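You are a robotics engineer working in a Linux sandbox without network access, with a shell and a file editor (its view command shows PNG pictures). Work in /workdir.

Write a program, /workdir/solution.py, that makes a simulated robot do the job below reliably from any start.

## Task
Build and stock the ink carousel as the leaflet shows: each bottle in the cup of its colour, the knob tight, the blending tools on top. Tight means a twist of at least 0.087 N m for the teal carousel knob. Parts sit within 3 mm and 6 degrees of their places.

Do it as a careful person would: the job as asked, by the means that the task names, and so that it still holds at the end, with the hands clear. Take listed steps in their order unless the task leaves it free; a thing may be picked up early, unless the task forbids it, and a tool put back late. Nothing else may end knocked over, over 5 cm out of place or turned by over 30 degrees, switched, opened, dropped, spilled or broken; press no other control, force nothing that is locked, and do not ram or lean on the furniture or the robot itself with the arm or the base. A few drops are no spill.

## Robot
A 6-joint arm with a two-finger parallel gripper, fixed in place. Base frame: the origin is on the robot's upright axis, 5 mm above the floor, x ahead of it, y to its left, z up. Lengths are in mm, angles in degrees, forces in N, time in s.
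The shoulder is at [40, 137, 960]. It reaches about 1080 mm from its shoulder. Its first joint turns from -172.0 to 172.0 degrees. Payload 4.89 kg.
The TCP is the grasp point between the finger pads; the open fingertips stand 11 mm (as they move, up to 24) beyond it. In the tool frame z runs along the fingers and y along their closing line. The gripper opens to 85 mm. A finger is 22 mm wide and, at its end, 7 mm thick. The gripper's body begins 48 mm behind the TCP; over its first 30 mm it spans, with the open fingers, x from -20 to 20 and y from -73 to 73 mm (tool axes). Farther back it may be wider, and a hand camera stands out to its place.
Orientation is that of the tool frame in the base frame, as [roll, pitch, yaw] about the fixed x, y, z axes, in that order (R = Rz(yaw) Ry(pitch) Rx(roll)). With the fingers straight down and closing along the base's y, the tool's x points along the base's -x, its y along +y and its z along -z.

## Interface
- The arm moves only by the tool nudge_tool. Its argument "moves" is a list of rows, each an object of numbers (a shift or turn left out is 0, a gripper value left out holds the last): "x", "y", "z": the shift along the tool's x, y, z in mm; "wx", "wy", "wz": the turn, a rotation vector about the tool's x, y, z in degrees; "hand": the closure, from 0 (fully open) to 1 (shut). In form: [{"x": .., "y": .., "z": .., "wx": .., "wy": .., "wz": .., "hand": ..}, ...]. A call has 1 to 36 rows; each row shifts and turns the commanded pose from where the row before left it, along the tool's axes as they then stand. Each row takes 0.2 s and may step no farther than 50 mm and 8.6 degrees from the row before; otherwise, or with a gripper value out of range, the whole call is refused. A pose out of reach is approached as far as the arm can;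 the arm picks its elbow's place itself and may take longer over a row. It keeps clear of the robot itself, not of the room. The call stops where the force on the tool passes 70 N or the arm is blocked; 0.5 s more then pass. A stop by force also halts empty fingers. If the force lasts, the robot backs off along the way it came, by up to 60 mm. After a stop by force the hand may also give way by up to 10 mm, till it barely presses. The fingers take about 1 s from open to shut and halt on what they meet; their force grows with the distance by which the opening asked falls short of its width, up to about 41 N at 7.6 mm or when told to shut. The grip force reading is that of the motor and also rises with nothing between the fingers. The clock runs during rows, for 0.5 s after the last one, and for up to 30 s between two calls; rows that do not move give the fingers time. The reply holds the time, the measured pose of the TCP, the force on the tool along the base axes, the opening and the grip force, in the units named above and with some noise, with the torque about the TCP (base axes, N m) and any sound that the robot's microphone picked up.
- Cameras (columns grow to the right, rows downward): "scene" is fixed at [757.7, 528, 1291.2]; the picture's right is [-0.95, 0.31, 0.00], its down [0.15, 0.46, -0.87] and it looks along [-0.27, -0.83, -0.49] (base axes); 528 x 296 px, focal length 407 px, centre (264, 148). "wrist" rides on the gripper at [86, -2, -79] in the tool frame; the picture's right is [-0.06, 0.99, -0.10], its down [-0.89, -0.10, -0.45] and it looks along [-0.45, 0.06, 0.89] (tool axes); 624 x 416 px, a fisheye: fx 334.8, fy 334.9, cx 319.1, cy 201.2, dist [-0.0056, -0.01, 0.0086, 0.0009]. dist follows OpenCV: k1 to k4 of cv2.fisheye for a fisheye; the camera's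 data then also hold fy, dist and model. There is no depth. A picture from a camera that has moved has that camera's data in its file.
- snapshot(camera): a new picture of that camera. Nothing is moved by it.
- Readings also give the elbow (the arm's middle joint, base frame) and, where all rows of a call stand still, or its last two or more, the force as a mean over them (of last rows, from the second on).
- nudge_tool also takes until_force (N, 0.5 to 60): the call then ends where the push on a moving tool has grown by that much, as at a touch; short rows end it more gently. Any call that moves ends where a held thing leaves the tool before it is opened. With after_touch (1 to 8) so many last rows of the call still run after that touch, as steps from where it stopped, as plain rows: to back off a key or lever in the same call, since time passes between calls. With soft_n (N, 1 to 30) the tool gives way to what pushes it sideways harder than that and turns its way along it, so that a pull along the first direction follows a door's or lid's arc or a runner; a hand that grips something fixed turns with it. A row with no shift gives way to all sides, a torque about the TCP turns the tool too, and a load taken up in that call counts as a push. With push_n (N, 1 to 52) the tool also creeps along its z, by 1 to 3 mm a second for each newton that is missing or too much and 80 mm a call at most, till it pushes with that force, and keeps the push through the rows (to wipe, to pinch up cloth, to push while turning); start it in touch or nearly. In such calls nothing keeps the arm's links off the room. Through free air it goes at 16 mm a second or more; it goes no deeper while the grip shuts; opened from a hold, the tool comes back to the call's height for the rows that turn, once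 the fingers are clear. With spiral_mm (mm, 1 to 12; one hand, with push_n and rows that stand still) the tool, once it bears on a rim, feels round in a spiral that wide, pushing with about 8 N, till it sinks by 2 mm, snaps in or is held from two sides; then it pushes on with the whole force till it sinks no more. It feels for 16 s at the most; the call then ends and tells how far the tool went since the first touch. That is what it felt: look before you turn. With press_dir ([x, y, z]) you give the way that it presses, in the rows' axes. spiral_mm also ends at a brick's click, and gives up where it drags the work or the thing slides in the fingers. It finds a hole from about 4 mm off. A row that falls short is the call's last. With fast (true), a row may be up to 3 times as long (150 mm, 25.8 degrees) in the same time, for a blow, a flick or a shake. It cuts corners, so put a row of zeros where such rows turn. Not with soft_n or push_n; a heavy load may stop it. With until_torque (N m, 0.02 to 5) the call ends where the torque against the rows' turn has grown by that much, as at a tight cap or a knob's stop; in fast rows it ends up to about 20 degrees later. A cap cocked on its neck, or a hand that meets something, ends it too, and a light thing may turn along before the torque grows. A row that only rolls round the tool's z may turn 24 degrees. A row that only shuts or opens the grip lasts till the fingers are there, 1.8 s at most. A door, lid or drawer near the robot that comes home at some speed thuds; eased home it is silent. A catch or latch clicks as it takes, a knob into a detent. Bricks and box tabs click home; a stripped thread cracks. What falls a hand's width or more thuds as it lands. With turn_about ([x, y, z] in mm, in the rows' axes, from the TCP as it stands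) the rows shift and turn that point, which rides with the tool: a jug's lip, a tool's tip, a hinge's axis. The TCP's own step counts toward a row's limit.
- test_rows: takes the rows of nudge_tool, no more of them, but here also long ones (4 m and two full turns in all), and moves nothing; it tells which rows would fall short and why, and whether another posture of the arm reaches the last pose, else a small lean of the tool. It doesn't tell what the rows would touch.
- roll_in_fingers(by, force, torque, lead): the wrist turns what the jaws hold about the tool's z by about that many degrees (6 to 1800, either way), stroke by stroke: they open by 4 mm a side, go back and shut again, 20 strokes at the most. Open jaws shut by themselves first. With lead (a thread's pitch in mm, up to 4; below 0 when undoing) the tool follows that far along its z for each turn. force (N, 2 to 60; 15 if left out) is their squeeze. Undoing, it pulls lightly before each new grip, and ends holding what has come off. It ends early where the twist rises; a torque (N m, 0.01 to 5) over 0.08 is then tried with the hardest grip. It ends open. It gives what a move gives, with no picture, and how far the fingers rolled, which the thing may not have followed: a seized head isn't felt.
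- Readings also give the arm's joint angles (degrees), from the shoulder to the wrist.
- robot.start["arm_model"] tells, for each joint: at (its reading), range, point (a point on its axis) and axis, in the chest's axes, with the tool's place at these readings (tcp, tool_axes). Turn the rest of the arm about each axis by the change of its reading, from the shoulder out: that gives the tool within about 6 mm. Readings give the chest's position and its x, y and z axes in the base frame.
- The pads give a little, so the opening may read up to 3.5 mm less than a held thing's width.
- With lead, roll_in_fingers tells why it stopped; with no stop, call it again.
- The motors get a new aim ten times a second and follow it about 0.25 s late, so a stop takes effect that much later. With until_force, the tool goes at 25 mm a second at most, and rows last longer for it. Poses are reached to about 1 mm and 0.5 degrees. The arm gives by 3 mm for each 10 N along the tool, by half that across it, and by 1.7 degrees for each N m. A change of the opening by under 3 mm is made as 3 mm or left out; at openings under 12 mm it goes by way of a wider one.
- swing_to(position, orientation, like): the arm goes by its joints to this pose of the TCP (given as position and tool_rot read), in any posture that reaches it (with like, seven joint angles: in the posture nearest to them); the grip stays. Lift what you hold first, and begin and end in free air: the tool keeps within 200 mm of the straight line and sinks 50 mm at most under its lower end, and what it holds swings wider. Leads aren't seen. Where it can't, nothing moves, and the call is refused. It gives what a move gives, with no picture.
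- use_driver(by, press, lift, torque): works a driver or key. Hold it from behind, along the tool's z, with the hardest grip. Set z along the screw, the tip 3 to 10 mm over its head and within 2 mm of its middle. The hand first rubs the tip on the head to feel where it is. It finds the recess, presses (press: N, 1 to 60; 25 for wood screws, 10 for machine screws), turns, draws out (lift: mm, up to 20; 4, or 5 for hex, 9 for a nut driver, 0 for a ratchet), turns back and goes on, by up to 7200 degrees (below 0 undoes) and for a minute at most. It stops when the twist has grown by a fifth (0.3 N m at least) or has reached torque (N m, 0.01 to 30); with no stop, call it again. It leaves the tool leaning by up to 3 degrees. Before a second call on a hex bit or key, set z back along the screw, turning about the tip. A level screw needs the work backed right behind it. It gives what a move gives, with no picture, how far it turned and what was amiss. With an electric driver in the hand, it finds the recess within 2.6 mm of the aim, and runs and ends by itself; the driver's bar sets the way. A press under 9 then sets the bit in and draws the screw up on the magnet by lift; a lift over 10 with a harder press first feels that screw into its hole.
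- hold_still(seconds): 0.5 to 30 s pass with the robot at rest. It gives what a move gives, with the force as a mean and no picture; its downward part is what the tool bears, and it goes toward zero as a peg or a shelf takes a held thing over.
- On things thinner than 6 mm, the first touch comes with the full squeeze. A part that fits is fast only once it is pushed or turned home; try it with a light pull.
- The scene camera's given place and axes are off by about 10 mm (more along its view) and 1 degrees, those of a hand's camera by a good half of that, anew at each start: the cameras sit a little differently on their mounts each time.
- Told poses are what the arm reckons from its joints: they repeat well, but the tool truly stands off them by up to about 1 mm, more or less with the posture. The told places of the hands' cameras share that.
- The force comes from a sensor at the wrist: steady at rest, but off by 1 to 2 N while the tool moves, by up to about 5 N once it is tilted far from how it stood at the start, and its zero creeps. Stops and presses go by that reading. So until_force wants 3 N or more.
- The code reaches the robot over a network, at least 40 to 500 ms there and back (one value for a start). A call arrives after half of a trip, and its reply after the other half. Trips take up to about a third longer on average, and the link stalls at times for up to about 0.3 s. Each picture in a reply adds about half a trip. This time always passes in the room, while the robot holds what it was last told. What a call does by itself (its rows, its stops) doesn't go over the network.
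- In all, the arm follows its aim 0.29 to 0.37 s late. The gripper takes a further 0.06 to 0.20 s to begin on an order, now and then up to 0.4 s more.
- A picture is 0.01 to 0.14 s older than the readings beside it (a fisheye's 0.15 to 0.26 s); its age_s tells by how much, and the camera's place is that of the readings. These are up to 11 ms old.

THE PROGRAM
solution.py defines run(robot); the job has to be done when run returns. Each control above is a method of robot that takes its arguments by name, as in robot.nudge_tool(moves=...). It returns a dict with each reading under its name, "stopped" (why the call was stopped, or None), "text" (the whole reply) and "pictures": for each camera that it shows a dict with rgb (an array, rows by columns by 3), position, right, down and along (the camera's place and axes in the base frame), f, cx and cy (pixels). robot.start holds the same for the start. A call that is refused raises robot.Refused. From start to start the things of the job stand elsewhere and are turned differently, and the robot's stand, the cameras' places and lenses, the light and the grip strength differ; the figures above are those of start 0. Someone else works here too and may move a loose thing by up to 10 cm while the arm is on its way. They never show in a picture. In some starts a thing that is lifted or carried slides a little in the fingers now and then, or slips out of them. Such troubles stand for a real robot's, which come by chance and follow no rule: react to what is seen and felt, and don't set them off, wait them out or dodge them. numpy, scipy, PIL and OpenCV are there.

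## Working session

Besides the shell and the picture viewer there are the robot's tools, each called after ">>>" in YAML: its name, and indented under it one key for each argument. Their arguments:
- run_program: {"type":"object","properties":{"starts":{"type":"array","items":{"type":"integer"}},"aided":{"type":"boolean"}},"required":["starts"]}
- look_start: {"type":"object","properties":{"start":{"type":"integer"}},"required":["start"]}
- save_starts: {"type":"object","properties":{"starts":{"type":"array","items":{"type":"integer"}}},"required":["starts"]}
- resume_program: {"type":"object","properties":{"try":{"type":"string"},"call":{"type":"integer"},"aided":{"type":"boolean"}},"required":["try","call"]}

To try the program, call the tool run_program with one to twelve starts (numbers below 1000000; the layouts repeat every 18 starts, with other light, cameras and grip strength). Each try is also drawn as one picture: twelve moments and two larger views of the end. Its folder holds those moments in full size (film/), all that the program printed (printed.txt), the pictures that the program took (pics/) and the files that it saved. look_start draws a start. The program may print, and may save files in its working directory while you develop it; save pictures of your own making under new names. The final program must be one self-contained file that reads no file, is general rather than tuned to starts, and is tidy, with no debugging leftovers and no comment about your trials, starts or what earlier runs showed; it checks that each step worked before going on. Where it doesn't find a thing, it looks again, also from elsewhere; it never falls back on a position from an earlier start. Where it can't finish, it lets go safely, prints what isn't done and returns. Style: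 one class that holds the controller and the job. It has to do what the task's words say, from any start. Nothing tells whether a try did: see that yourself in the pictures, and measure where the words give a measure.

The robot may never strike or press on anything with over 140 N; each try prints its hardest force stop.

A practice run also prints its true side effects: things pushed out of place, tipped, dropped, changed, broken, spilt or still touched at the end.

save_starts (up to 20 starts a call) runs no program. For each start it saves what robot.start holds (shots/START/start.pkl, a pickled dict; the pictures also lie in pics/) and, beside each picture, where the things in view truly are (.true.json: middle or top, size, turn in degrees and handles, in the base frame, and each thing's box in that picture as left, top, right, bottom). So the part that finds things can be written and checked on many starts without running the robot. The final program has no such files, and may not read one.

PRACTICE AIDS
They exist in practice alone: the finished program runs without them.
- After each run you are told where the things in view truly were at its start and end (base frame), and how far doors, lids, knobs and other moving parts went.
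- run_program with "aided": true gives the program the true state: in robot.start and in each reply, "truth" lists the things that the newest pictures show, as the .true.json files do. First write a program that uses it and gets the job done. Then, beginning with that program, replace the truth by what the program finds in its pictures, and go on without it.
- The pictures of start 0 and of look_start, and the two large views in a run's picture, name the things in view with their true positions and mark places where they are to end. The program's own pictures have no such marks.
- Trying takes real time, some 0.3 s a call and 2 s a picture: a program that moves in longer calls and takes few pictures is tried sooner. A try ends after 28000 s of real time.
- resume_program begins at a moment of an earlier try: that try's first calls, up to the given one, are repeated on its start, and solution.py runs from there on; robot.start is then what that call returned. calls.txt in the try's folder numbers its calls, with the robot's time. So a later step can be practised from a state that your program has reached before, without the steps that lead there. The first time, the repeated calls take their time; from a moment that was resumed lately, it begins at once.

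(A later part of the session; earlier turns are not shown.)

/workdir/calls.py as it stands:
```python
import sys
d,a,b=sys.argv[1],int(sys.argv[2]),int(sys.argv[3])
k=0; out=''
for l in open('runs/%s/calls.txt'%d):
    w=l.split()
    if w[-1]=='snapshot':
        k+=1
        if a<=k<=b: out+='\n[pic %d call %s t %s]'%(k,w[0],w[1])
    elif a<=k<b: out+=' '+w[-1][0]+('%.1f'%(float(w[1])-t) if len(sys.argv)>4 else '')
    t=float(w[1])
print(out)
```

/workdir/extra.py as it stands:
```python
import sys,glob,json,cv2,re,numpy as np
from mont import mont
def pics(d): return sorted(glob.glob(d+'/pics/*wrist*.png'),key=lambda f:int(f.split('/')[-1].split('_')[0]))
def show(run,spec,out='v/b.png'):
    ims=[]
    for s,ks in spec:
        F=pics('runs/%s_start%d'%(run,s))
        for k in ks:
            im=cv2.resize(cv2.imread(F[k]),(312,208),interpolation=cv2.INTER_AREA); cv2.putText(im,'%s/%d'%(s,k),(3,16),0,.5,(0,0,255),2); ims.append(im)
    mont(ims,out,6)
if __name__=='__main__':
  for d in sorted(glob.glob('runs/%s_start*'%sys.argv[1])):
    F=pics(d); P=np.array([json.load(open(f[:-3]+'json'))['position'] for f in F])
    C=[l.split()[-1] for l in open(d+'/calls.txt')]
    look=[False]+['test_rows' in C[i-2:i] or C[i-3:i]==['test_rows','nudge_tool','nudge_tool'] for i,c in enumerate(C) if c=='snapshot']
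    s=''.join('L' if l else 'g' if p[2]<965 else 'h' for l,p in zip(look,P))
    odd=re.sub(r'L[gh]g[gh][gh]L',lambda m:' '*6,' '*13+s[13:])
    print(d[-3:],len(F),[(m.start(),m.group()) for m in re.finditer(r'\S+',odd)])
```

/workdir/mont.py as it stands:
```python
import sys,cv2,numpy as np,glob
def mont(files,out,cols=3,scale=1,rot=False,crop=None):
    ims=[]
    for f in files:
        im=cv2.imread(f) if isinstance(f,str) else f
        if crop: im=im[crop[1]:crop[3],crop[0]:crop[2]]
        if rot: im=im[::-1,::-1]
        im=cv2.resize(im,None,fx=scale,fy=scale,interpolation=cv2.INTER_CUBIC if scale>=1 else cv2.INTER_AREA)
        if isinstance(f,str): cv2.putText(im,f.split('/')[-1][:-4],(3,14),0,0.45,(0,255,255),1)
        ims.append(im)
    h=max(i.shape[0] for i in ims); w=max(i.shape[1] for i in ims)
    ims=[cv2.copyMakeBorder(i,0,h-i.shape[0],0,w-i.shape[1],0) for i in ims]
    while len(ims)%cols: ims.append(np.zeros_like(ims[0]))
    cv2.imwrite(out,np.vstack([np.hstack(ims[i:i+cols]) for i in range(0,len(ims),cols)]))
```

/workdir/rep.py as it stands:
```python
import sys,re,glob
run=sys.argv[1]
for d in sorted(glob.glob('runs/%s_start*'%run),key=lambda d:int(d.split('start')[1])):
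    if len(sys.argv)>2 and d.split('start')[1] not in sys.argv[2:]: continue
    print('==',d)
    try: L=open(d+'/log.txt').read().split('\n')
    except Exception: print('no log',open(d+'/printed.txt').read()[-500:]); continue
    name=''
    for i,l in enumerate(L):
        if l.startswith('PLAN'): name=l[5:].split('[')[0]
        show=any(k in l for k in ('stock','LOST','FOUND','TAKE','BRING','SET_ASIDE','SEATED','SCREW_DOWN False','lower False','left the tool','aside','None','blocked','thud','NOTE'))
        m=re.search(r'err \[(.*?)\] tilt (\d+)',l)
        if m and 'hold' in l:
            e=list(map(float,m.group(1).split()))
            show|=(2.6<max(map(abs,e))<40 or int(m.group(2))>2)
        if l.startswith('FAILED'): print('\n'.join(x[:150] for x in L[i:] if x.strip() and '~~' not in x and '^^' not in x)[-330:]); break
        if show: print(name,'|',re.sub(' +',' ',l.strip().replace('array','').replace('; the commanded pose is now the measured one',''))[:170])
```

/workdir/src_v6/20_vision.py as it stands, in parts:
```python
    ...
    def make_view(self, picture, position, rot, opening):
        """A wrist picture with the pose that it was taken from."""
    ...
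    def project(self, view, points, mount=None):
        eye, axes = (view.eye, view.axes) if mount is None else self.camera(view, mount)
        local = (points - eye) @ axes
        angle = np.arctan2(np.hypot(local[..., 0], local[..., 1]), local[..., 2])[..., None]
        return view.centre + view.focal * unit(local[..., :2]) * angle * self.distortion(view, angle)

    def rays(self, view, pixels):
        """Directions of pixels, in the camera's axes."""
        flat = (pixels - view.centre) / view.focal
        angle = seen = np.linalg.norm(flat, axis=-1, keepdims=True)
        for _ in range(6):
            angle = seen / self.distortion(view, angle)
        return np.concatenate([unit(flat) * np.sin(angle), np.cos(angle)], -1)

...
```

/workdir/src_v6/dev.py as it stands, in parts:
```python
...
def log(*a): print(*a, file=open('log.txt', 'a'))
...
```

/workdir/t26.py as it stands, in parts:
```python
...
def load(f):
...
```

>>> run_program:
  starts: [140,142]
  aided: true

```text
start 140: the program ran to its end; ended at 1558 s after 825 calls; force stops 0; side effects: none; picture: runs/039_start140/film.png
truly, at the start (base frame, mm): carousel foot middle [208.0, -508.0, 824.0], turned 91.0 degrees; large carousel tray middle [78.0, -691.0, 758.0], turned -128.0 degrees; black spacer tube middle [34.0, -950.0, 770.0], turned -47.0 degrees; small carousel tray middle [-92.0, -819.0, 754.0], turned -155.0 degrees; brass glide ring middle [686.0, -347.0, 745.0], turned -52.0 degrees; brass glide ring middle [696.0, -593.0, 745.0], turned 79.0 degrees; sealed red ink bottle middle [573.0, -465.0, 775.0], turned -167.0 degrees; sealed orange ink bottle middle [473.0, -369.0, 775.0], turned 164.0 degrees; sealed yellow ink bottle middle [676.0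, -670.0, 775.0], turned 28.0 degrees; sealed green ink bottle middle [128.0, -821.0, 775.0], turned -111.0 degrees; sealed teal ink bottle middle [529.0, -407.0, 775.0], turned -116.0 degrees; sealed blue ink bottle middle [341.0, -615.0, 775.0], turned -11.0 degrees; sealed purple ink bottle middle [500.0, -316.0, 775.0], turned 51.0 degrees; sealed pink ink bottle middle [294.0, -798.0, 775.0], turned -128.0 degrees; sealed brown ink bottle middle [433.0, -688.0, 775.0], turned 84.0 degrees; sealed grey ink bottle middle [308.0, -410.0, 775.0], turned -16.0 degrees
truly, at the end (base frame, mm): carousel foot middle [252.0, -596.0, 824.0], turned 88.0 degrees; large carousel tray middle [253.0, -596.0, 782.0], turned -111.0 degrees; black spacer tube middle [252.0, -596.0, 830.0], turned -29.0 degrees; small carousel tray middle [252.0, -596.0, 882.0], turned -128.0 degrees; sealed red ink bottle middle [193.0, -573.0, 805.0], turned 173.0 degrees; sealed orange ink bottle middle [191.0, -613.0, 805.0], turned -105.0 degrees; sealed green ink bottle middle [250.0, -660.0, 805.0], turned -143.0 degrees; sealed teal ink bottle middle [289.0, -650.0, 805.0], turned -152.0 degrees; sealed blue ink bottle middle [313.0, -618.0, 805.0], turned 0.0 degrees; sealed purple ink bottle middle [315.0, -580.0, 805.0], turned 67.0 degrees; sealed pink ink bottle middle [293.0, -546.0, 805.0], turned -132.0 degrees; sealed brown ink bottle middle [256.0, -532.0, 805.0], turned 134.0 degrees; sealed grey ink bottle middle [218.0, -543.0, 805.0], turned -38.0 degrees; wooden blending tool middle [211.0, -601.0, 910.0], turned -111.0 degrees; wooden blending tool middle [248.0, -555.0, 910.0], turned 110.0 degrees; wooden blending tool middle [257.0, -636.0, 910.0], turned -40.0 degrees
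The knob is tight at 0.24 N m.
The carousel is built and stocked.

start 142: the program ran to its end; ended at 1203 s after 631 calls; force stops 0; side effects: lantern leaflet was pushed out of place; picture: runs/039_start142/film.png
truly, at the start (base frame, mm): carousel foot middle [648.0, -204.0, 822.0], turned 71.0 degrees; large carousel tray middle [550.0, -423.0, 749.0], turned -69.0 degrees; black spacer tube middle [500.0, -259.0, 763.0], turned -19.0 degrees; small carousel tray middle [505.0, -633.0, 745.0], turned -174.0 degrees; brass glide ring middle [775.0, 1.0, 735.0], turned 111.0 degrees; brass glide ring middle [637.0, 121.0, 735.0], turned -34.0 degrees; sealed red ink bottle middle [577.0, 47.0, 769.0], turned 67.0 degrees; sealed orange ink bottle middle [528.0, 1.0, 769.0], turned 64.0 degrees; sealed yellow ink bottle middle [627.0, -33.0, 769.0], turned -61.0 degrees; sealed green ink bottle middle [709.0, -412.0, 769.0], turned 120.0 degrees; sealed teal ink bottle middle [709.0, 229.0, 769.0], turned -89.0 degrees; sealed blue ink bottle middle [655.0, -603.0, 769.0], turned -19.0 degrees; sealed purple ink bottle middle [741.0, -609.0, 769.0], turned 39.0 degrees; sealed pink ink bottle middle [699.0, 158.0, 769.0], turned -117.0 degrees; sealed brown ink bottle middle [798.0, -240.0, 769.0], turned 140.0 degrees; sealed grey ink bottle middle [678.0, -532.0, 769.0], turned -61.0 degrees
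truly, at the end (base frame, mm): carousel foot middle [648.0, -204.0, 822.0], turned 71.0 degrees; large carousel tray middle [647.0, -203.0, 776.0], turned -54.0 degrees; black spacer tube middle [500.0, -259.0, 763.0], turned -19.0 degrees; small carousel tray middle [514.0, -615.0, 745.0], turned -174.0 degrees; brass glide ring middle [637.0, 121.0, 735.0], turned -34.0 degrees; sealed red ink bottle middle [590.0, -246.0, 801.0], turned 58.0 degrees; sealed orange ink bottle middle [626.0, -270.0, 801.0], turned 100.0 degrees; sealed yellow ink bottle middle [670.0, -271.0, 801.0], turned -143.0 degrees; sealed green ink bottle middle [705.0, -244.0, 801.0], turned 103.0 degrees; sealed teal ink bottle middle [719.0, -203.0, 801.0], turned -124.0 degrees; sealed blue ink bottle middle [704.0, -162.0, 801.0], turned 19.0 degrees; sealed purple ink bottle middle [670.0, -136.0, 801.0], turned 58.0 degrees; sealed pink ink bottle middle [625.0, -135.0, 801.0], turned -159.0 degrees; sealed brown ink bottle middle [798.0, -240.0, 769.0], turned 140.0 degrees; sealed grey ink bottle middle [641.0, -321.0, 756.0], turned -36.0 degrees; wooden blending tool middle [593.0, -702.0, 771.0], turned 51.0 degrees
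Stopped: the grey bottle is not to be found
Not done, still to be put in place: small tray, spacer, tool, tool, tool, tool, grey bottle, brown bottle, ring, knob
```

```bash
cd /workdir; python rep.py 039 142 | cut -c1-200; grep -n "PLAN\|FORCE\|unreach" runs/039_start142/log.txt | grep -v "^[0-9]*:      \." | cut -c1-210
```

```text
== runs/039_start142
 | stock mount [-1.7 -4.5 4.7 -0. 0.2 -0.4] table 729.3 scale 1.0651 [([730.0, 914.0], [145.0, 145.0, 184.0])] err [ 0.2 0.2 -1.1] tilt 0
pink bottle  | . 239.3 [698.6 158.7 826.4] F [0.3, -0.3, -0.5] T 0.01 w 10.9 j6 2.5 ['stopped in row 6: the held thing left the tool']
pink bottle  | TAKE False pic 27
pink bottle  | LOST [('pink bottle', 'err [ 0.4 -3.4 24. ] tilt 0')] pic 28
pink bottle  | FOUND pink bottle [699. 162.8 729.3] [0. 0. 1.] 0.73 err [ 1. 0.8 -1.3] tilt 0 pic 31
yellow bottle  | hold True w 17.3 sup 0.45 337 err [ 0.7 0.7 -0.3] tilt 0 pic 65 NOTE slid [ 0.7 0. -1.4]
grey bottle  | . 724.6 [ 618.5 -336.6 1007.4] F [0.2, 0.2, 0.4] T 0.01 w 10.9 j6 0.4 ['heard: thud', 'stopped in row 16: the held thing left the tool']
grey bottle  | hold False w 10.9 sup 0.01 225 err [-22. -16. 217.1] tilt 69 pic 83
grey bottle  | LOST [('grey bottle', 'err [-22. -16. 217.1] tilt 69')] pic 84
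grey bottle  | FOUND grey bottle [ 477.1 -1137.7 742.7] [-1. 0.2 0. ] 0.38 err [-201.7 -810.4 -13.3] tilt 69 pic 126
grey bottle  | PLAN grey bottle [ 477.6 -1136.8 742.7] r1233 -> [ 577.4 -203.3 761. ] None 2.9s pic 128 t 966.0
grey bottle  | LOST [('small tray', 'err [ -8.8 -18.2 -0.7] tilt 0'), ('tool', ''), ('grey bottle', 'err [-201.2 -809.7 -13.3] tilt 69')] pic 129
grey bottle  | FOUND small tray [ 515. -615.4 729.3] [0. 0. 1.] 0.58 err [ 1. -0.4 -0.7] tilt 0 pic 132
grey bottle  | FOUND tool [ 593.5 -701.9 729.3] [0. 0. 1.] 0.44 pic 132
  self.find_lost(part)
  File "solution.py", line 1771, in find_lost
    t=time.process_time(); super().find_lost(part); log('  took %.0fs'%(time.process_time()-t))
  File "solution.py", line 973, in find_lost
    raise RuntimeError('the %s is not to be found' % part.name)
RuntimeError: the grey bottle is not to be found
cpu 184
3:PLAN ring [775.6   2.3 729.3] r776 -> [ 648.  -203.4  746.4]  [array([-108.,  -37.]), array([-36., -37.])] 1.4s pic 14 t 88.6
15:PLAN large tray [ 550.7 -423.5  729.3] r695 -> [ 648.1 -203.3  755.7]  [array([-54., -37.]), array([-36., -37.])] 0.5s pic 20 t 155.8
28:PLAN pink bottle [698.9 158.5 729.3] r717 -> [ 624.  -136.7  761. ]  [array([-0.,  0.]), array([-24.5,   0. ])] 0.1s pic 26 t 220.1
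37:PLAN pink bottle [698.8 162.7 729.3] r718 -> [ 623.9 -136.8  761. ]  [array([27.,  0.]), array([-24.5,   0. ])] 0.1s pic 33 t 264.9
48:PLAN purple bottle [ 741.3 -608.7  729.3] r959 -> [ 668.3 -136.1  761. ]  [array([-54., -15.]), array([-34., -15.])] 0.1s pic 39 t 317.1
58:PLAN blue bottle [ 656.3 -603.5  729.3] r892 -> [ 704.7 -161.5  761. ]  [array([-54.,   0.]), array([-16.8,   0. ])] 0.1s pic 45 t 376.2
69:PLAN teal bottle [709.3 230.  729.3] r746 -> [ 719.2 -202.8  761. ]  [array([9., 0.]), array([-25.9,   0. ])] 0.1s pic 51 t 427.4
79:PLAN green bottle [ 710.8 -412.   729.3] r822 -> [ 705.6 -244.9  761. ]  [array([-45.,   0.]), array([-62.3,   0. ])] 0.1s pic 57 t 480.9
90:PLAN yellow bottle [627.6 -33.5 729.3] r629 -> [ 670.1 -270.7  761. ]  [array([-18.,   0.]), array([-98.5,   0. ])] 0.1s pic 63 t 530.3
101:PLAN orange bottle [528.1   0.9 729.3] r528 -> [ 626.5 -270.8  761. ]  [array([-18.,   0.]), array([18.4,  0. ])] 0.1s pic 69 t 587.0
112:PLAN red bottle [577.2  47.1 729.3] r579 -> [ 591.  -245.3  761. ]  [array([-9.,  0.]), array([-17.6,   0. ])] 0.1s pic 75 t 641.0
123:PLAN grey bottle [ 678.6 -532.5  729.3] r863 -> [ 577.4 -203.5  761. ]  [array([-54.,   0.]), array([-35.6,   0. ])] 0.1s pic 81 t 696.7
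132:PLAN grey bottle [  477.6 -1136.8   742.7] r1233 -> [ 577.4 -203.3  761. ]  None 2.9s pic 128 t 966.0
```

View /workdir/runs/039_start142/film.png

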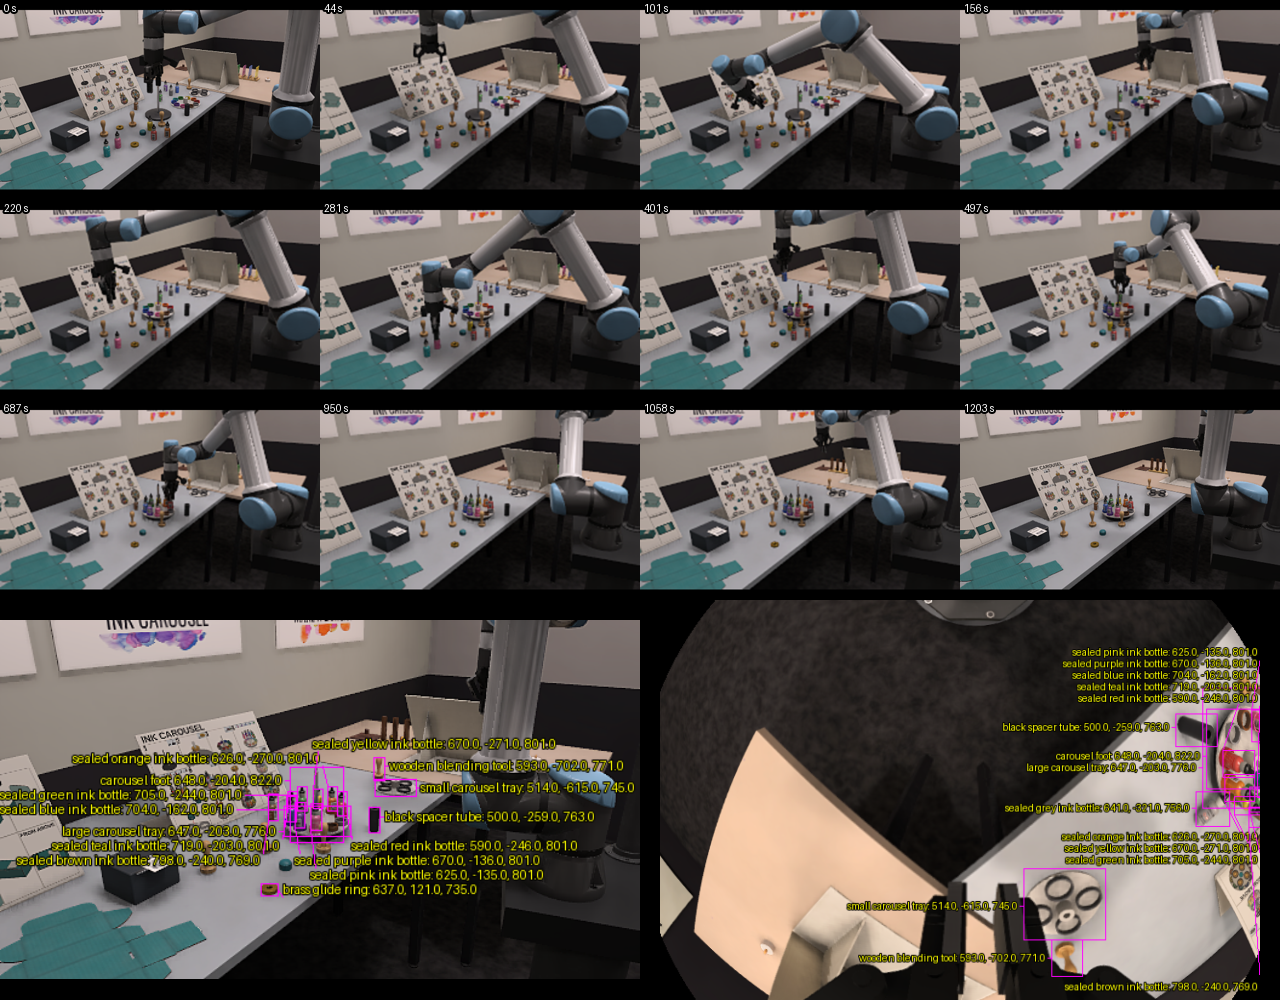

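```bash
cd /workdir && python - <<'E'
from extra import show
show('039',[(142,[83,84,85,86,87,88,126,127,128,129,130,131])],'v/a.png')
import pickle,numpy as np
P=pickle.load(open('runs/039_start142/log.pkl','rb'))
for k in range(124,133): print(k,P[k]['p'],P[k]['by'])
E
sed -n 110,420p src/20_vision.py
```

```text
124 [ 691.3 -436.5 1043.8] look_from
125 [ 490.2 -655.8 1043.8] look_from
126 [ 222.1 -787.8 1044. ] look_from
127 [ 329.3 -846.9 1025.2] look_from
128 [ 620.8 -548.6  961.6] look_from
129 [ 327.9 -846.6 1025.3] look_from
130 [ 450.3 -653.4  974.3] look_from
131 [ 509.8 -638.3  960.1] look_from
132 [ 537.5 -585.9  974.8] look_from
        free = np.ones(view.rgb.shape[:2], np.uint8)
        for low, high in self.finger_boxes(opening):
            corners = self.box_points(low, high, 12) @ rot.T + position
            cv2.fillConvexPoly(free, cv2.convexHull(self.project(view, corners).astype(np.int32)), 0)
        view.free = cv2.erode(free, np.ones((7, 7), np.uint8), borderValue=0).astype(np.float32)

    @staticmethod
    def camera(view, mount):
        return view.told_position + view.told_axes @ mount[:3], view.told_axes @ turn(mount[3:])

    @staticmethod
    def distortion(view, angle):
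        return np.polyval(list(view.dist)[::-1] + [1.0], angle ** 2)

    def project(self, view, points, mount=None):
        eye, axes = (view.eye, view.axes) if mount is None else self.camera(view, mount)
        local = (points - eye) @ axes
        angle = np.arctan2(np.hypot(local[..., 0], local[..., 1]), local[..., 2])[..., None]
        return view.centre + view.focal * unit(local[..., :2]) * angle * self.distortion(view, angle)

    def rays(self, view, pixels):
        """Directions of pixels, in the camera's axes."""
        flat = (pixels - view.centre) / view.focal
        angle = seen = np.linalg.norm(flat, axis=-1, keepdims=True)
        for _ in range(6):
            angle = seen / self.distortion(view, angle)
        return np.concatenate([unit(flat) * np.sin(angle), np.cos(angle)], -1)

    def calibrate_by_features(self, views):
        """Finds how the camera sits on its bracket from features that several views share."""
        sift = cv2.SIFT_create(1200, contrastThreshold=0.02, enable_precise_upscale=True)
        found = [sift.detectAndCompute(cv2.cvtColor(v.rgb, cv2.COLOR_RGB2GRAY), v.free.astype(np.uint8))
                 for v in views]
        pairs = []
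        for i, (points_i, looks_i) in enumerate(found):
            for j, (points_j, looks_j) in enumerate(found[:i]):
                if min(len(points_i), len(points_j)) > 1 and 40 < np.linalg.norm(views[i].eye - views[j].eye) < 500:
                    pairs += [(i, j) + points_i[a.queryIdx].pt + points_j[a.trainIdx].pt
                              for a, b in cv2.BFMatcher().knnMatch(looks_i, looks_j, k=2)
                              if a.distance < 0.7 * b.distance and points_i[a.queryIdx].size < 8]
        if len(pairs) < 50:
            raise RuntimeError('the pictures show too little to calibrate the camera')
        pairs = np.array(pairs)
        first, second = pairs[:, :2].astype(int).T
        rays = self.rays(views[0], pairs[:, 2:4]), self.rays(views[0], pairs[:, 4:6])

        def misses(mount):
            eyes, axes = map(np.array, zip(*[self.camera(v, mount) for v in views]))
            u, v = np.einsum('nij,nj->ni', axes[first], rays[0]), np.einsum('nij,nj->ni', axes[second], rays[1])
            plane_u, plane_v = np.cross(eyes[first] - eyes[second], u), np.cross(eyes[first] - eyes[second], v)
            return views[0].focal[0] * (plane_u * v).sum(1) / np.sqrt((plane_u ** 2 + plane_v ** 2).sum(1))

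        for limit in (15, 5, 2, 1.2):
            keep = abs(misses(self.mount)) < limit
            self.mount = least_squares(lambda m: misses(m)[keep], self.mount, loss='cauchy', f_scale=limit / 4).x
        for view in views:
            self.mount_view(view)

    # ---------------------------------------------------------------- outlines

    def unhidden(self, points, eye, parts):
        """Which of the points no part hides from the eye."""
        rays, clear = unit(eye - points), np.ones(len(points), bool)
        for part in parts:
            shape = self.shapes[part.kind]
            size = np.hypot(shape.radius, shape.height / 2) * self.scale
            offset = self.middle(part) - points
            nearest = (offset * rays).sum(1)
            half = np.sqrt(np.maximum(size ** 2 - (offset ** 2).sum(1) + nearest ** 2, 0))
            hit = np.flatnonzero(clear & (half > 0) & (nearest + half > 0))
            begin, end = np.maximum(nearest - half, 0.6)[hit, None], (nearest + half)[hit, None]
            steps = begin + (end - begin) * np.linspace(0, 1, int(16 + size / 3)) ** 1.5
            clear[hit] = (self.distance(part, points[hit, None] + rays[hit, None] * steps[..., None]) > -0.6).all(1)
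        return clear

    def outline(self, part, eye, others=()):
        """The lines of a part that show from the eye: points, and the stretch of line that each stands for."""
        shape = self.shapes[part.kind]
        sight = (eye - part.base) @ part.rot / self.scale - shape.edge
        left, right = (sight * shape.left).sum(1) > 0, (sight * shape.right).sum(1) > 0
        chosen = (left != right) | (left & shape.line)
        points = shape.edge[chosen] @ part.rot.T * self.scale + part.base
        keep = self.unhidden(points, eye, [part, *others])
        return points[keep], shape.along[chosen][keep] @ part.rot.T * self.scale

    def outline_in(self, part, view, others=()):
        """The outline's points within a view, with their pixels, normals and lengths there."""
        points, along = self.outline(part, view.eye, others)
        pixels = self.project(view, points)
        run = (self.project(view, points + along * 0.01) - pixels) * 100
        length = np.linalg.norm(run, axis=1)
        keep = (sample(view.free, pixels) > 0.9) & (length > 0.05)
        return points[keep], pixels[keep], unit(run[keep, ::-1] * [1, -1]), length[keep]

    @staticmethod
    def edge_field(image):
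        """Edge direction (as twice its angle) times a strength that levels off at 1, in two channels."""
        level = np.log(image + 40)
        gx, gy = cv2.Sobel(level, -1, 1, 0, scale=1 / 8), cv2.Sobel(level, -1, 0, 1, scale=1 / 8)
        xx, yy, xy = (gx * gx).sum(2), (gy * gy).sum(2), (gx * gy).sum(2)
        return np.dstack([xx - yy, 2 * xy]) / (xx + yy + 0.045 ** 2)[..., None]

    def support(self, part, views, others=(), shifts=np.zeros(3)):
        """How well edges in the views follow the part's outline (0 to 1), and the outline's length in pixels.

        Given rows of shifts, it tells the first for each of them.
        """
        total = length = 0.0
        for view in views:
            if not hasattr(view, 'edges'):
                view.edges = self.edge_field(view.smooth)
            points, _, normal, lengths = self.outline_in(part, view, others)
            field = sample(view.edges, self.project(view, points + shifts[..., None, :]))
            x, y = normal.T
            total += (field[..., 0] * (x * x - y * y) + field[..., 1] * 2 * x * y) @ lengths
            length += lengths.sum()
        return total / (length + 10), length

    def match_edges(self, part, view, reach, others=()):
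        """Pairs outline points with edges of the view that lie about `reach` pixels off at most."""
        points, pixels, normal, length = self.outline_in(part, view, others)
        offsets = np.arange(-2.5 * reach - 1.5, 2.5 * reach + 1.6, 0.25)
        line = pixels[:, None] + normal[:, None] * offsets[:, None]
        side = (normal[:, ::-1] * [1, -1])[:, None]
        colour = sum(sample(view.smooth, line + k * side) for k in (-1, 0, 1)) / 3
        light = colour ** 2 / (2 * colour.mean(1, keepdims=True) + 1)
        slope = np.linalg.norm(light[:, 6:] - light[:, :-6], axis=2)
        offsets, middle = offsets[4:-4], slope[:, 1:-1]
        merit = ((middle > slope[:, :-2]) & (middle >= slope[:, 2:]) & (middle > 6)) * np.sqrt(middle)
        best = (merit * np.exp(-0.5 * (offsets / reach) ** 2)).argmax(1)
        strength = merit[np.arange(len(best)), best] ** 2
        weight = np.sqrt(np.minimum(length, 6) / 3 * strength / (strength + 20))
        return (points - part.base) @ part.rot / self.scale, pixels + normal * offsets[best, None], normal, weight

    @staticmethod
    def soften(misses, scale):
        """Residuals whose squares add up to a Cauchy loss."""
        return np.sign(misses) * scale * np.sqrt(np.log1p((misses / scale) ** 2))

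    def fit(self, group, views, freedom, others=(), reaches=(3, 2, 1.3, 1), pivot=None):
        """Copies of a group of parts, moved as one so that their outlines lie on the views' edges.

        Each row of `freedom` is a motion they may make (shift, turn about the pivot), as large as is likely.
        """
        pivot = self.middle(group[0]) if pivot is None else pivot

        def moved(x):
            motion = x @ freedom
            rot = turn(motion[3:])
            return [placed(part, pivot + rot @ (part.base - pivot) + motion[:3], rot @ part.rot) for part in group]

        def residuals(x):
            now, rows = moved(x), [x * 1.5]
            for i, view, (local, pixels, normal, weight) in matches:
                seen = self.project(view, local @ now[i].rot.T * self.scale + now[i].base)
                rows.append(weight * self.soften(((seen - pixels) * normal).sum(1), reach / 2))
            return np.concatenate(rows)

        x = np.zeros(len(freedom))
        for reach in reaches:
            parts = moved(x)
            matches = [(i, view, self.match_edges(part, view, reach, [*parts[:i], *parts[i + 1:], *others]))
                       for i, part in enumerate(parts) for view in views]
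            x = least_squares(residuals, x, method='lm', max_nfev=6 * (len(x) + 1)).x
        return moved(x)

    def on_table(self, part, rise=0.0):
        """The motions of a part that stays on its support, whose height may be in doubt by `rise`."""
        freedom = np.diag([4.0, 4.0, rise, 0, 0, 4.0 * (part.kind in CUPS or self.lying(part))])
        return freedom[freedom.any(1)]

    def calibrate_by_parts(self, views, parts, reaches):
        """Adjusts the camera mount, table height, size of the kit and places of standing parts together."""
        yawing = np.array([part.kind in CUPS for part in parts])

        def residuals(x):
            rows = [x[:3] / 4, x[3:6] * 3, x[6:] / 100]
            dx, dy, yaw = x[8:].reshape(-1, 3).T
            bases = np.array([part.base for part in parts]) + np.c_[dx, dy, np.full(len(dx), x[6])]
            for view, (owner, offsets, pixels, normal, weight) in matches:
                offsets = offsets + np.cross(UP, offsets) * np.radians(yaw * yawing)[owner, None]
                seen = self.project(view, bases[owner] + offsets * (self.scale + x[7] / 100), self.mount + x[:6])
                rows.append(weight * self.soften(((seen - pixels) * normal).sum(1), reach / 2))
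            return np.concatenate(rows)

        for reach in reaches:
            matches = []
            for view in views:
                found = []
                for i, part in enumerate(parts):
                    if self.showing(part, [view]):
                        local, *rest = self.match_edges(part, view, reach)
                        found.append((np.full(len(local), i), local @ part.rot.T, *rest))
                if found:
                    matches.append((view, [np.concatenate(column) for column in zip(*found)]))
            x = least_squares(residuals, np.zeros(8 + 3 * len(parts)), method='lm',
                              max_nfev=4 * (9 + 3 * len(parts))).x
            self.mount, self.table, self.scale = self.mount + x[:6], self.table + x[6], self.scale + x[7] / 100
            for part, (dx, dy, yaw) in zip(parts, x[8:].reshape(-1, 3)):
                part.base, part.rot = part.base + [dx, dy, x[6]], turn(UP * yaw) @ part.rot
            for view in views:
                self.mount_view(view)

    def showing(self, part, views):
        """The views that show a part's place, and not at a glancing angle."""
        return [view for view in views if unit(view.eye - part.base)[2] > 0.55
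                and sample(view.free, self.project(view, part.base[None]))[0] > 0.5]

    # ---------------------------------------------------------------- searching the table

    def polar_edges(self, view):
        """The view's edges on the table's plane, by distance and bearing from the spot below the camera.

        Entry [d, b] holds the whole circle at distance d, beginning at bearing b.
        """
        if getattr(view, 'polar_height', None) != self.table:
            view.cell = (view.eye[2] - self.table) / 360
            x, y = np.meshgrid(*[np.arange(-RANGES, RANGES + 1, 8) * view.cell] * 2)
            pixels = self.project(view, np.dstack([x + view.eye[0], y + view.eye[1], np.full(x.shape, self.table)]))
            pixels = sample(pixels.astype(np.float32), np.dstack(np.meshgrid(*[np.arange(2 * RANGES) / 8] * 2)))
            plan = self.edge_field(sample(view.smooth, pixels)) * sample(view.free, pixels)[..., None]
            bearing = np.exp(2j * np.pi * np.arange(BEARINGS) / BEARINGS).astype(np.complex64)
            spots = np.arange(RANGES)[:, None] * bearing
            field = sample(cv2.GaussianBlur(plan, (0, 0), 0.8), np.dstack([spots.real, spots.imag]) + RANGES)
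            field = (field[..., 0] + 1j * field[..., 1]) / bearing ** 2
            view.polar, view.polar_height = np.round(field.view(np.float32) * 127).astype(np.int8), self.table
        field = np.tile((view.polar / np.float32(127)).view(np.complex64), 2)
        return np.lib.stride_tricks.sliding_window_view(field, BEARINGS, axis=1)

    def resting(self, kind, place=(0, 0), tilt=0.0, yaw=0.0, rise=0.0):
        """A part that rests on the table, or on a ledge `rise` above it, with its middle over a place."""
        rot = turn(UP * yaw) @ turn([0, tilt, 0])
        shape = self.shapes[kind]
        base = np.r_[np.subtract(place[:2], rot[:2, 2] * shape.height * self.scale / 2),
                     self.table + rise - (shape.edge @ rot[2]).min() * self.scale]
        return Record(kind=kind, name=kind, base=base, rot=rot, mounted=False, lost=False)

    @staticmethod
    def swung(model, yaw, place=(0, 0)):
        """A copy of a part that lies over the origin, turned about the vertical and moved over a place."""
        return placed(model, turn(UP * yaw) @ model.base + np.r_[place, 0], turn(UP * yaw) @ model.rot)

    def likeness_maps(self, model, yaws, views, grid):
        """For each yaw and each place of a grid, how well the views' edges fit the model there."""
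        total, weight = np.zeros((len(yaws),) + grid.shape, np.float32), np.zeros(grid.shape, np.float32)
        height, templates = self.middle(model)[2], {}
        for view in views:
            polar, drop = self.polar_edges(view), view.eye[2] - self.table
            scores = np.zeros((len(yaws), RANGES // 2, BEARINGS), np.float32)
            for k, yaw in enumerate(yaws):
                for row in range(RANGES // 2):
                    key = (k, round(row * view.cell / 6) * 12, round(drop / 20) * 20)
                    if key not in templates:
                        points, along = self.outline(self.swung(model, yaw), np.r_[-key[1], 0, self.table + key[2]])
                        seen = np.cumsum(np.linalg.norm(np.cross(along, [-key[1], 0, key[2]]), axis=1))
                        pick = np.searchsorted(seen / seen[-1], np.arange(0.5, 56) / 56)
                        templates[key] = np.array([points[pick], points[pick] + along[pick] / 10]).T
                    x, y, z = templates[key]
                    spot, beside = ((x / view.cell + 2 * row + 1j * y / view.cell) * drop / (view.eye[2] - z)).T
                    if abs(spot).max() > RANGES - 1:
                        break
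                    fits = -np.exp(-2j * np.angle((beside - spot) / spot)).astype(np.complex64) / len(spot)
                    scores[k, row] = (fits @ polar[np.round(abs(spot)).astype(int), np.round(
                        np.angle(spot) * BEARINGS / (2 * np.pi)).astype(int) % BEARINGS]).real
            place = grid - complex(*view.eye[:2])
            near = abs(place) < (row - 1) * 2 * view.cell
            place = place[near]
            pixels = self.project(view, np.c_[grid[near].real, grid[near].imag, np.full(len(place), height)])
            share = np.clip(sample(cv2.blur(view.free, (41, 41), borderType=0), pixels) * 3 - 2, 0, 1)
            where = np.c_[np.angle(place) / (2 * np.pi) % 1 * (BEARINGS - 1), abs(place) / (2 * view.cell)]
            found = np.array([sample(s, where) for s in scores])
            lead = np.round(np.degrees(np.angle(place)) / (yaws[1] if len(yaws) > 1 else 1)).astype(int)
            total[:, near] += share * np.take_along_axis(found, (np.arange(len(yaws))[:, None] - lead) % len(yaws), 0)
            weight[near] += share
        total /= weight + 0.3
        return total

    def candidates(self, model, views, count, others, area=WORKSPACE):
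        """The poses within an area where the views' edges fit the model best."""
        low, high = area
        grid = (np.arange(low[0], high[0], 2) + 1j * np.arange(low[1], high[1], 2)[:, None]).astype(np.complex64)
        if self.lying(model):
            yaws = np.arange(0, 360, 10.0)
        else:
            yaws = np.arange(12) * 30 / CUPS[model.kind][0] if model.kind in CUPS else [0.0]
        maps = self.likeness_maps(model, yaws, views, grid)
        best, found = maps.max(0), []
        for other in others:
            best[abs(grid - complex(*self.middle(other)[:2])) < self.footprint(other, model)] = 0
        while len(found) < count and best.max() > 0.05:
            row, column = np.unravel_index(best.argmax(), best.shape)
            place = grid[row, column]
            found.append(self.swung(model, yaws[maps[:, row, column].argmax()], (place.real, place.imag)))
            found[-1].merit = float(best.max())
            cv2.circle(best, (int(column), int(row)), 6, 0, -1)
        return found

    def colours(self, part, views, others=()):
        """The median colour of each of the part's materials."""
        shape = self.shapes[part.kind]
        faces, normals = shape.face @ part.rot.T * self.scale + part.base, shape.normal @ part.rot.T
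        values, names = [np.zeros((0, 3))], [shape.material[:0]]
        for view in views:
            area = np.cumsum(shape.area * np.maximum((normals * unit(view.eye - faces)).sum(1) - 0.15, 0))
            pick = np.searchsorted(area / area[-1], np.linspace(0.001, 0.999, int(12 * shape.radius)))
            pixels = self.project(view, faces[pick])
            keep = self.unhidden(faces[pick], view.eye, [part, *others]) & (sample(view.free, pixels) > 0.9)
            values.append(np.log(sample(view.smooth, pixels[keep]) + 8) - self.table_colour(view, part))
            names.append(shape.material[pick][keep])
        values, names = np.concatenate(values) @ OPPONENTS, np.concatenate(names)
        return {name: np.median(values[names == name], axis=0) for name in set(names)}
```

View /workdir/v/a.png

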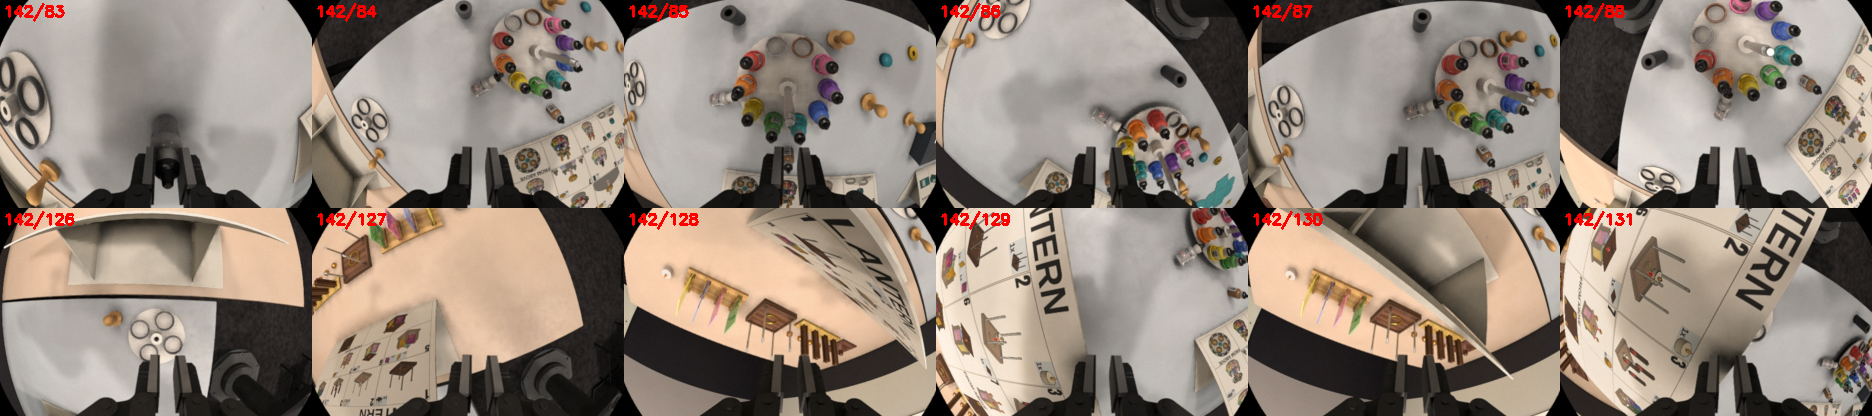

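```bash
cd /workdir; python - <<'E'
import pickle,numpy as np,cv2
from extra import pics
P=pickle.load(open('runs/039_start142/log.pkl','rb'))
print({t['name'] for p in P for t in p['truth']})
F=pics('runs/039_start142')
a=np.hstack([cv2.imread(F[k]) for k in (125,126)]); cv2.imwrite('v/a.png',a)
for p in P[83:86]:
    print([t for t in p['truth'] if 'grey' in t['name']])
E
```

```text
{'sealed orange ink bottle', 'black spacer tube', 'sealed red ink bottle', 'sealed green ink bottle', 'sealed purple ink bottle', 'sealed yellow ink bottle', 'sealed teal ink bottle', 'sealed grey ink bottle', 'small carousel tray', 'brass glide ring', 'sealed pink ink bottle', 'sealed brown ink bottle', 'large carousel tray', 'sealed blue ink bottle', 'carousel foot'}
[{'name': 'sealed grey ink bottle', 'centre': [641.0, -321.0, 756.0], 'size': [27.0, 27.0, 77.0], 'yaw': -36.0, 'tilt': 69, 'foot_top_z': [725.0, 786.0]}]
[{'name': 'sealed grey ink bottle', 'centre': [641.0, -321.0, 756.0], 'size': [27.0, 27.0, 77.0], 'yaw': -36.0, 'tilt': 69, 'foot_top_z': [725.0, 786.0]}]
[{'name': 'sealed grey ink bottle', 'centre': [641.0, -321.0, 756.0], 'size': [27.0, 27.0, 77.0], 'yaw': -36.0, 'tilt': 69, 'foot_top_z': [725.0, 786.0]}]
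```

View /workdir/v/a.png

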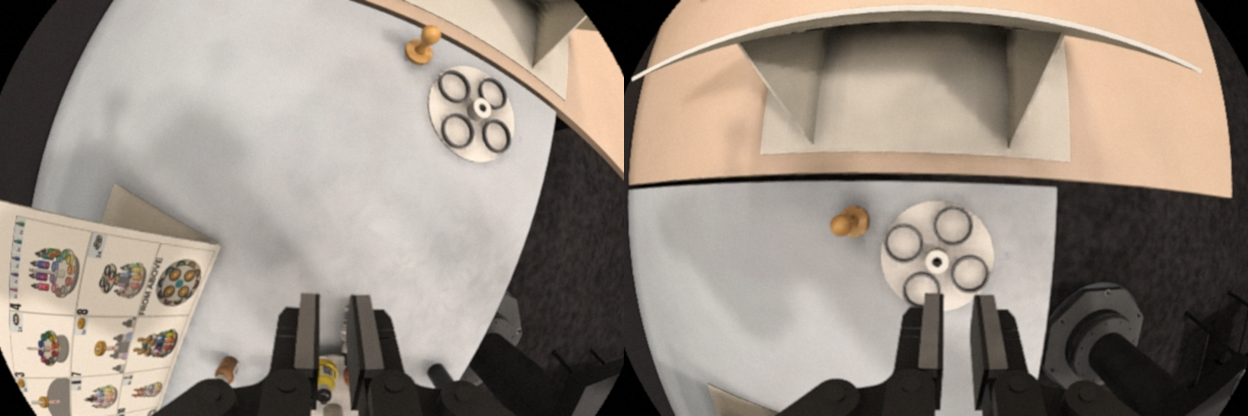

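```bash
cd /workdir && python calls.py 039_start142 125 130 t; python - <<'E'
import pickle,numpy as np,cv2
from extra import pics
from mont import mont
P=pickle.load(open('runs/039_start142/log.pkl','rb'))
F=pics('runs/039_start142')
for k in list(range(12))+list(range(91,127)): 
    if P[k]['p'][1]<-400: print(k,P[k]['p'],P[k]['w'])
ims=[]
for k in (5,6,126,127):
    im=cv2.imread(F[k+1]); cv2.putText(im,str(k),(3,18),0,.6,(0,0,255),2); ims.append(im)
mont(ims,'v/a.png',2)
E
```

```text
[pic 125 call 484 t 942.5] t0.5 n2.9
[pic 126 call 487 t 946.2] t0.5 n2.9
[pic 127 call 490 t 949.9] t10.2 n5.9
[pic 128 call 493 t 966.4] t0.7 t0.5 t0.3 t0.6 t0.5 t0.5 t0.3 t0.4 t0.3 t0.5 t0.5 t0.4 t1.7 n3.6
[pic 129 call 508 t 977.5] t0.6 n3.5
[pic 130 call 511 t 982.0]
4 [ 245.5 -557.7 1086.9] 85.1
5 [  84.2 -600.7 1064.9] 85.1
6 [ 110.4 -812.1 1054.5] 85.1
7 [ 380.5 -723.4 1054.9] 85.1
8 [ 606.6 -550.9 1055.5] 85.1
98 [ 242.9 -557.7 1075.6] 10.9
99 [  84.1 -599.9 1054.2] 10.9
100 [ 108.8 -811.6 1043.9] 10.9
101 [ 378.3 -727.2 1044. ] 10.9
102 [ 602.3 -555.9 1045.5] 10.9
112 [ 449.5 -653.3  976.3] 10.9
113 [ 510.1 -638.7  960.7] 10.9
114 [ 537.6 -585.2  974.8] 10.9
115 [ 167.1 -581.5 1053.2] 10.9
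116 [ 331.  -513.2 1074.7] 10.9
124 [ 691.3 -436.5 1043.8] 10.9
125 [ 490.2 -655.8 1043.8] 10.9
126 [ 222.1 -787.8 1044. ] 10.9
```

View /workdir/v/a.png

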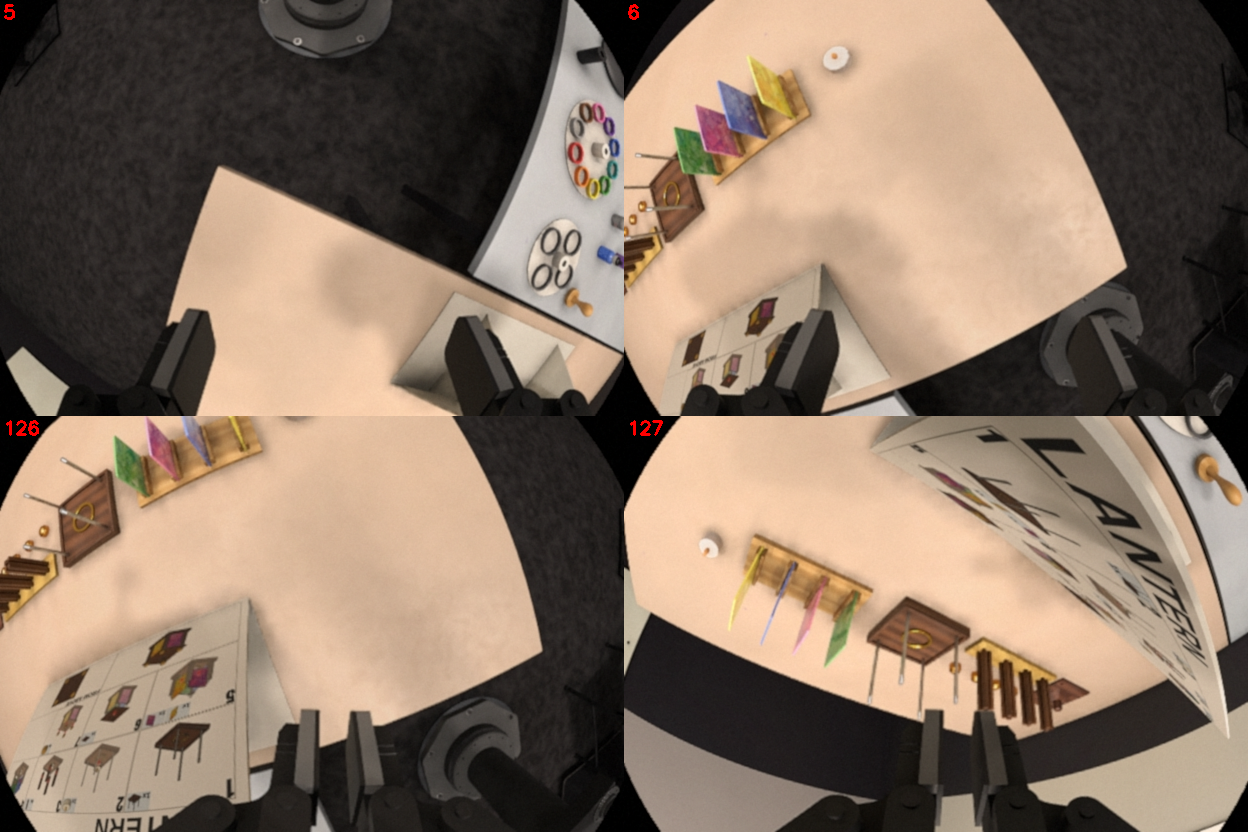

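```bash
cd /workdir && python - <<'E'
import pickle,numpy as np,cv2
from extra import pics
from mont import mont
from t26 import *
b,P=load('runs/039_start142/log.pkl')
F=pics('runs/039_start142')
def view(k): return b.make_view(dict(P[k],rgb=cv2.imread(F[k+1])[...,::-1].copy()),P[k]['p'],P[k]['R'],P[k]['w'])
v=view(125); ims=[]
for k in (102,116):
    w=view(k); im=cv2.imread(F[k+1])
    for px in ((576,70),(8,77)):
        d=v.axes@b.rays(v,np.array(px,float))
        for h in range(200,330,20):
            q=b.project(w,v.eye+d*(b.table+h-v.eye[2])/d[2]).astype(int)
            cv2.circle(im,tuple(map(int,q)),2,(0,0,255),-1); cv2.putText(im,str(h),(int(q[0])+4,int(q[1])),0,.3,(255,0,0),1)
    ims.append(im)
mont(ims,'v/a.png',2)
E
```

```text
(no output)
```

View /workdir/v/a.png

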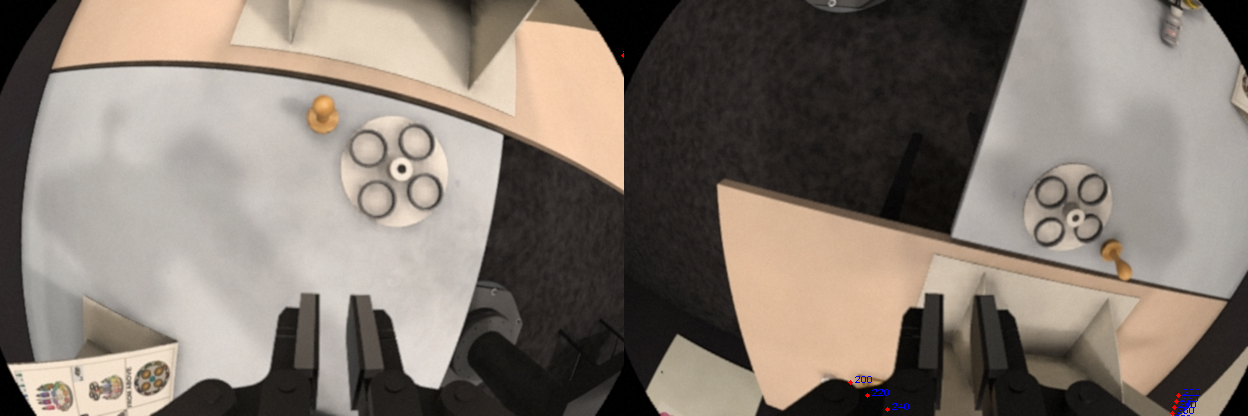

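```bash
cd /workdir && python - <<'E'
import pickle,numpy as np,cv2
from extra import pics
from mont import mont
from t26 import *
b,P=load('runs/039_start142/log.pkl')
F=pics('runs/039_start142')
def view(k): return b.make_view(dict(P[k],rgb=cv2.imread(F[k+1])[...,::-1].copy()),P[k]['p'],P[k]['R'],P[k]['w'])
v=view(125); ims=[]; sc=[]
d=v.axes@b.rays(v,np.array((576,70.))); X=v.eye+d*(b.table+250-v.eye[2])/d[2]; print(X)
for k in range(125):
    w=view(k); q=b.project(w,X)
    if 20<q[0]<600 and 10<q[1]<400 and w.free[int(q[1]),int(q[0])]>0: sc.append((np.linalg.norm(w.eye-X),k))
print(sorted(sc)[:6])
for _,k in sorted(sc)[:2]:
    w=view(k); im=cv2.imread(F[k+1])
    for px in ((576,70),(8,77)):
        d=v.axes@b.rays(v,np.array(px,float))
        for h in range(200,330,20):
            q=b.project(w,v.eye+d*(b.table+h-v.eye[2])/d[2]).astype(int)
            cv2.circle(im,tuple(map(int,q)),2,(0,0,255),-1); cv2.putText(im,str(h),(int(q[0])+4,int(q[1])),0,.3,(255,0,0),1)
    ims.append(im)
mont(ims,'v/a.png',2)
E
```

```text
[ 278.5 -757.1  979.3]
[(np.float64(179.65885877255204), 101), (np.float64(189.95307498312894), 7), (np.float64(331.72107254001736), 4), (np.float64(633.2989933402666), 96), (np.float64(643.0116742298092), 2)]
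```

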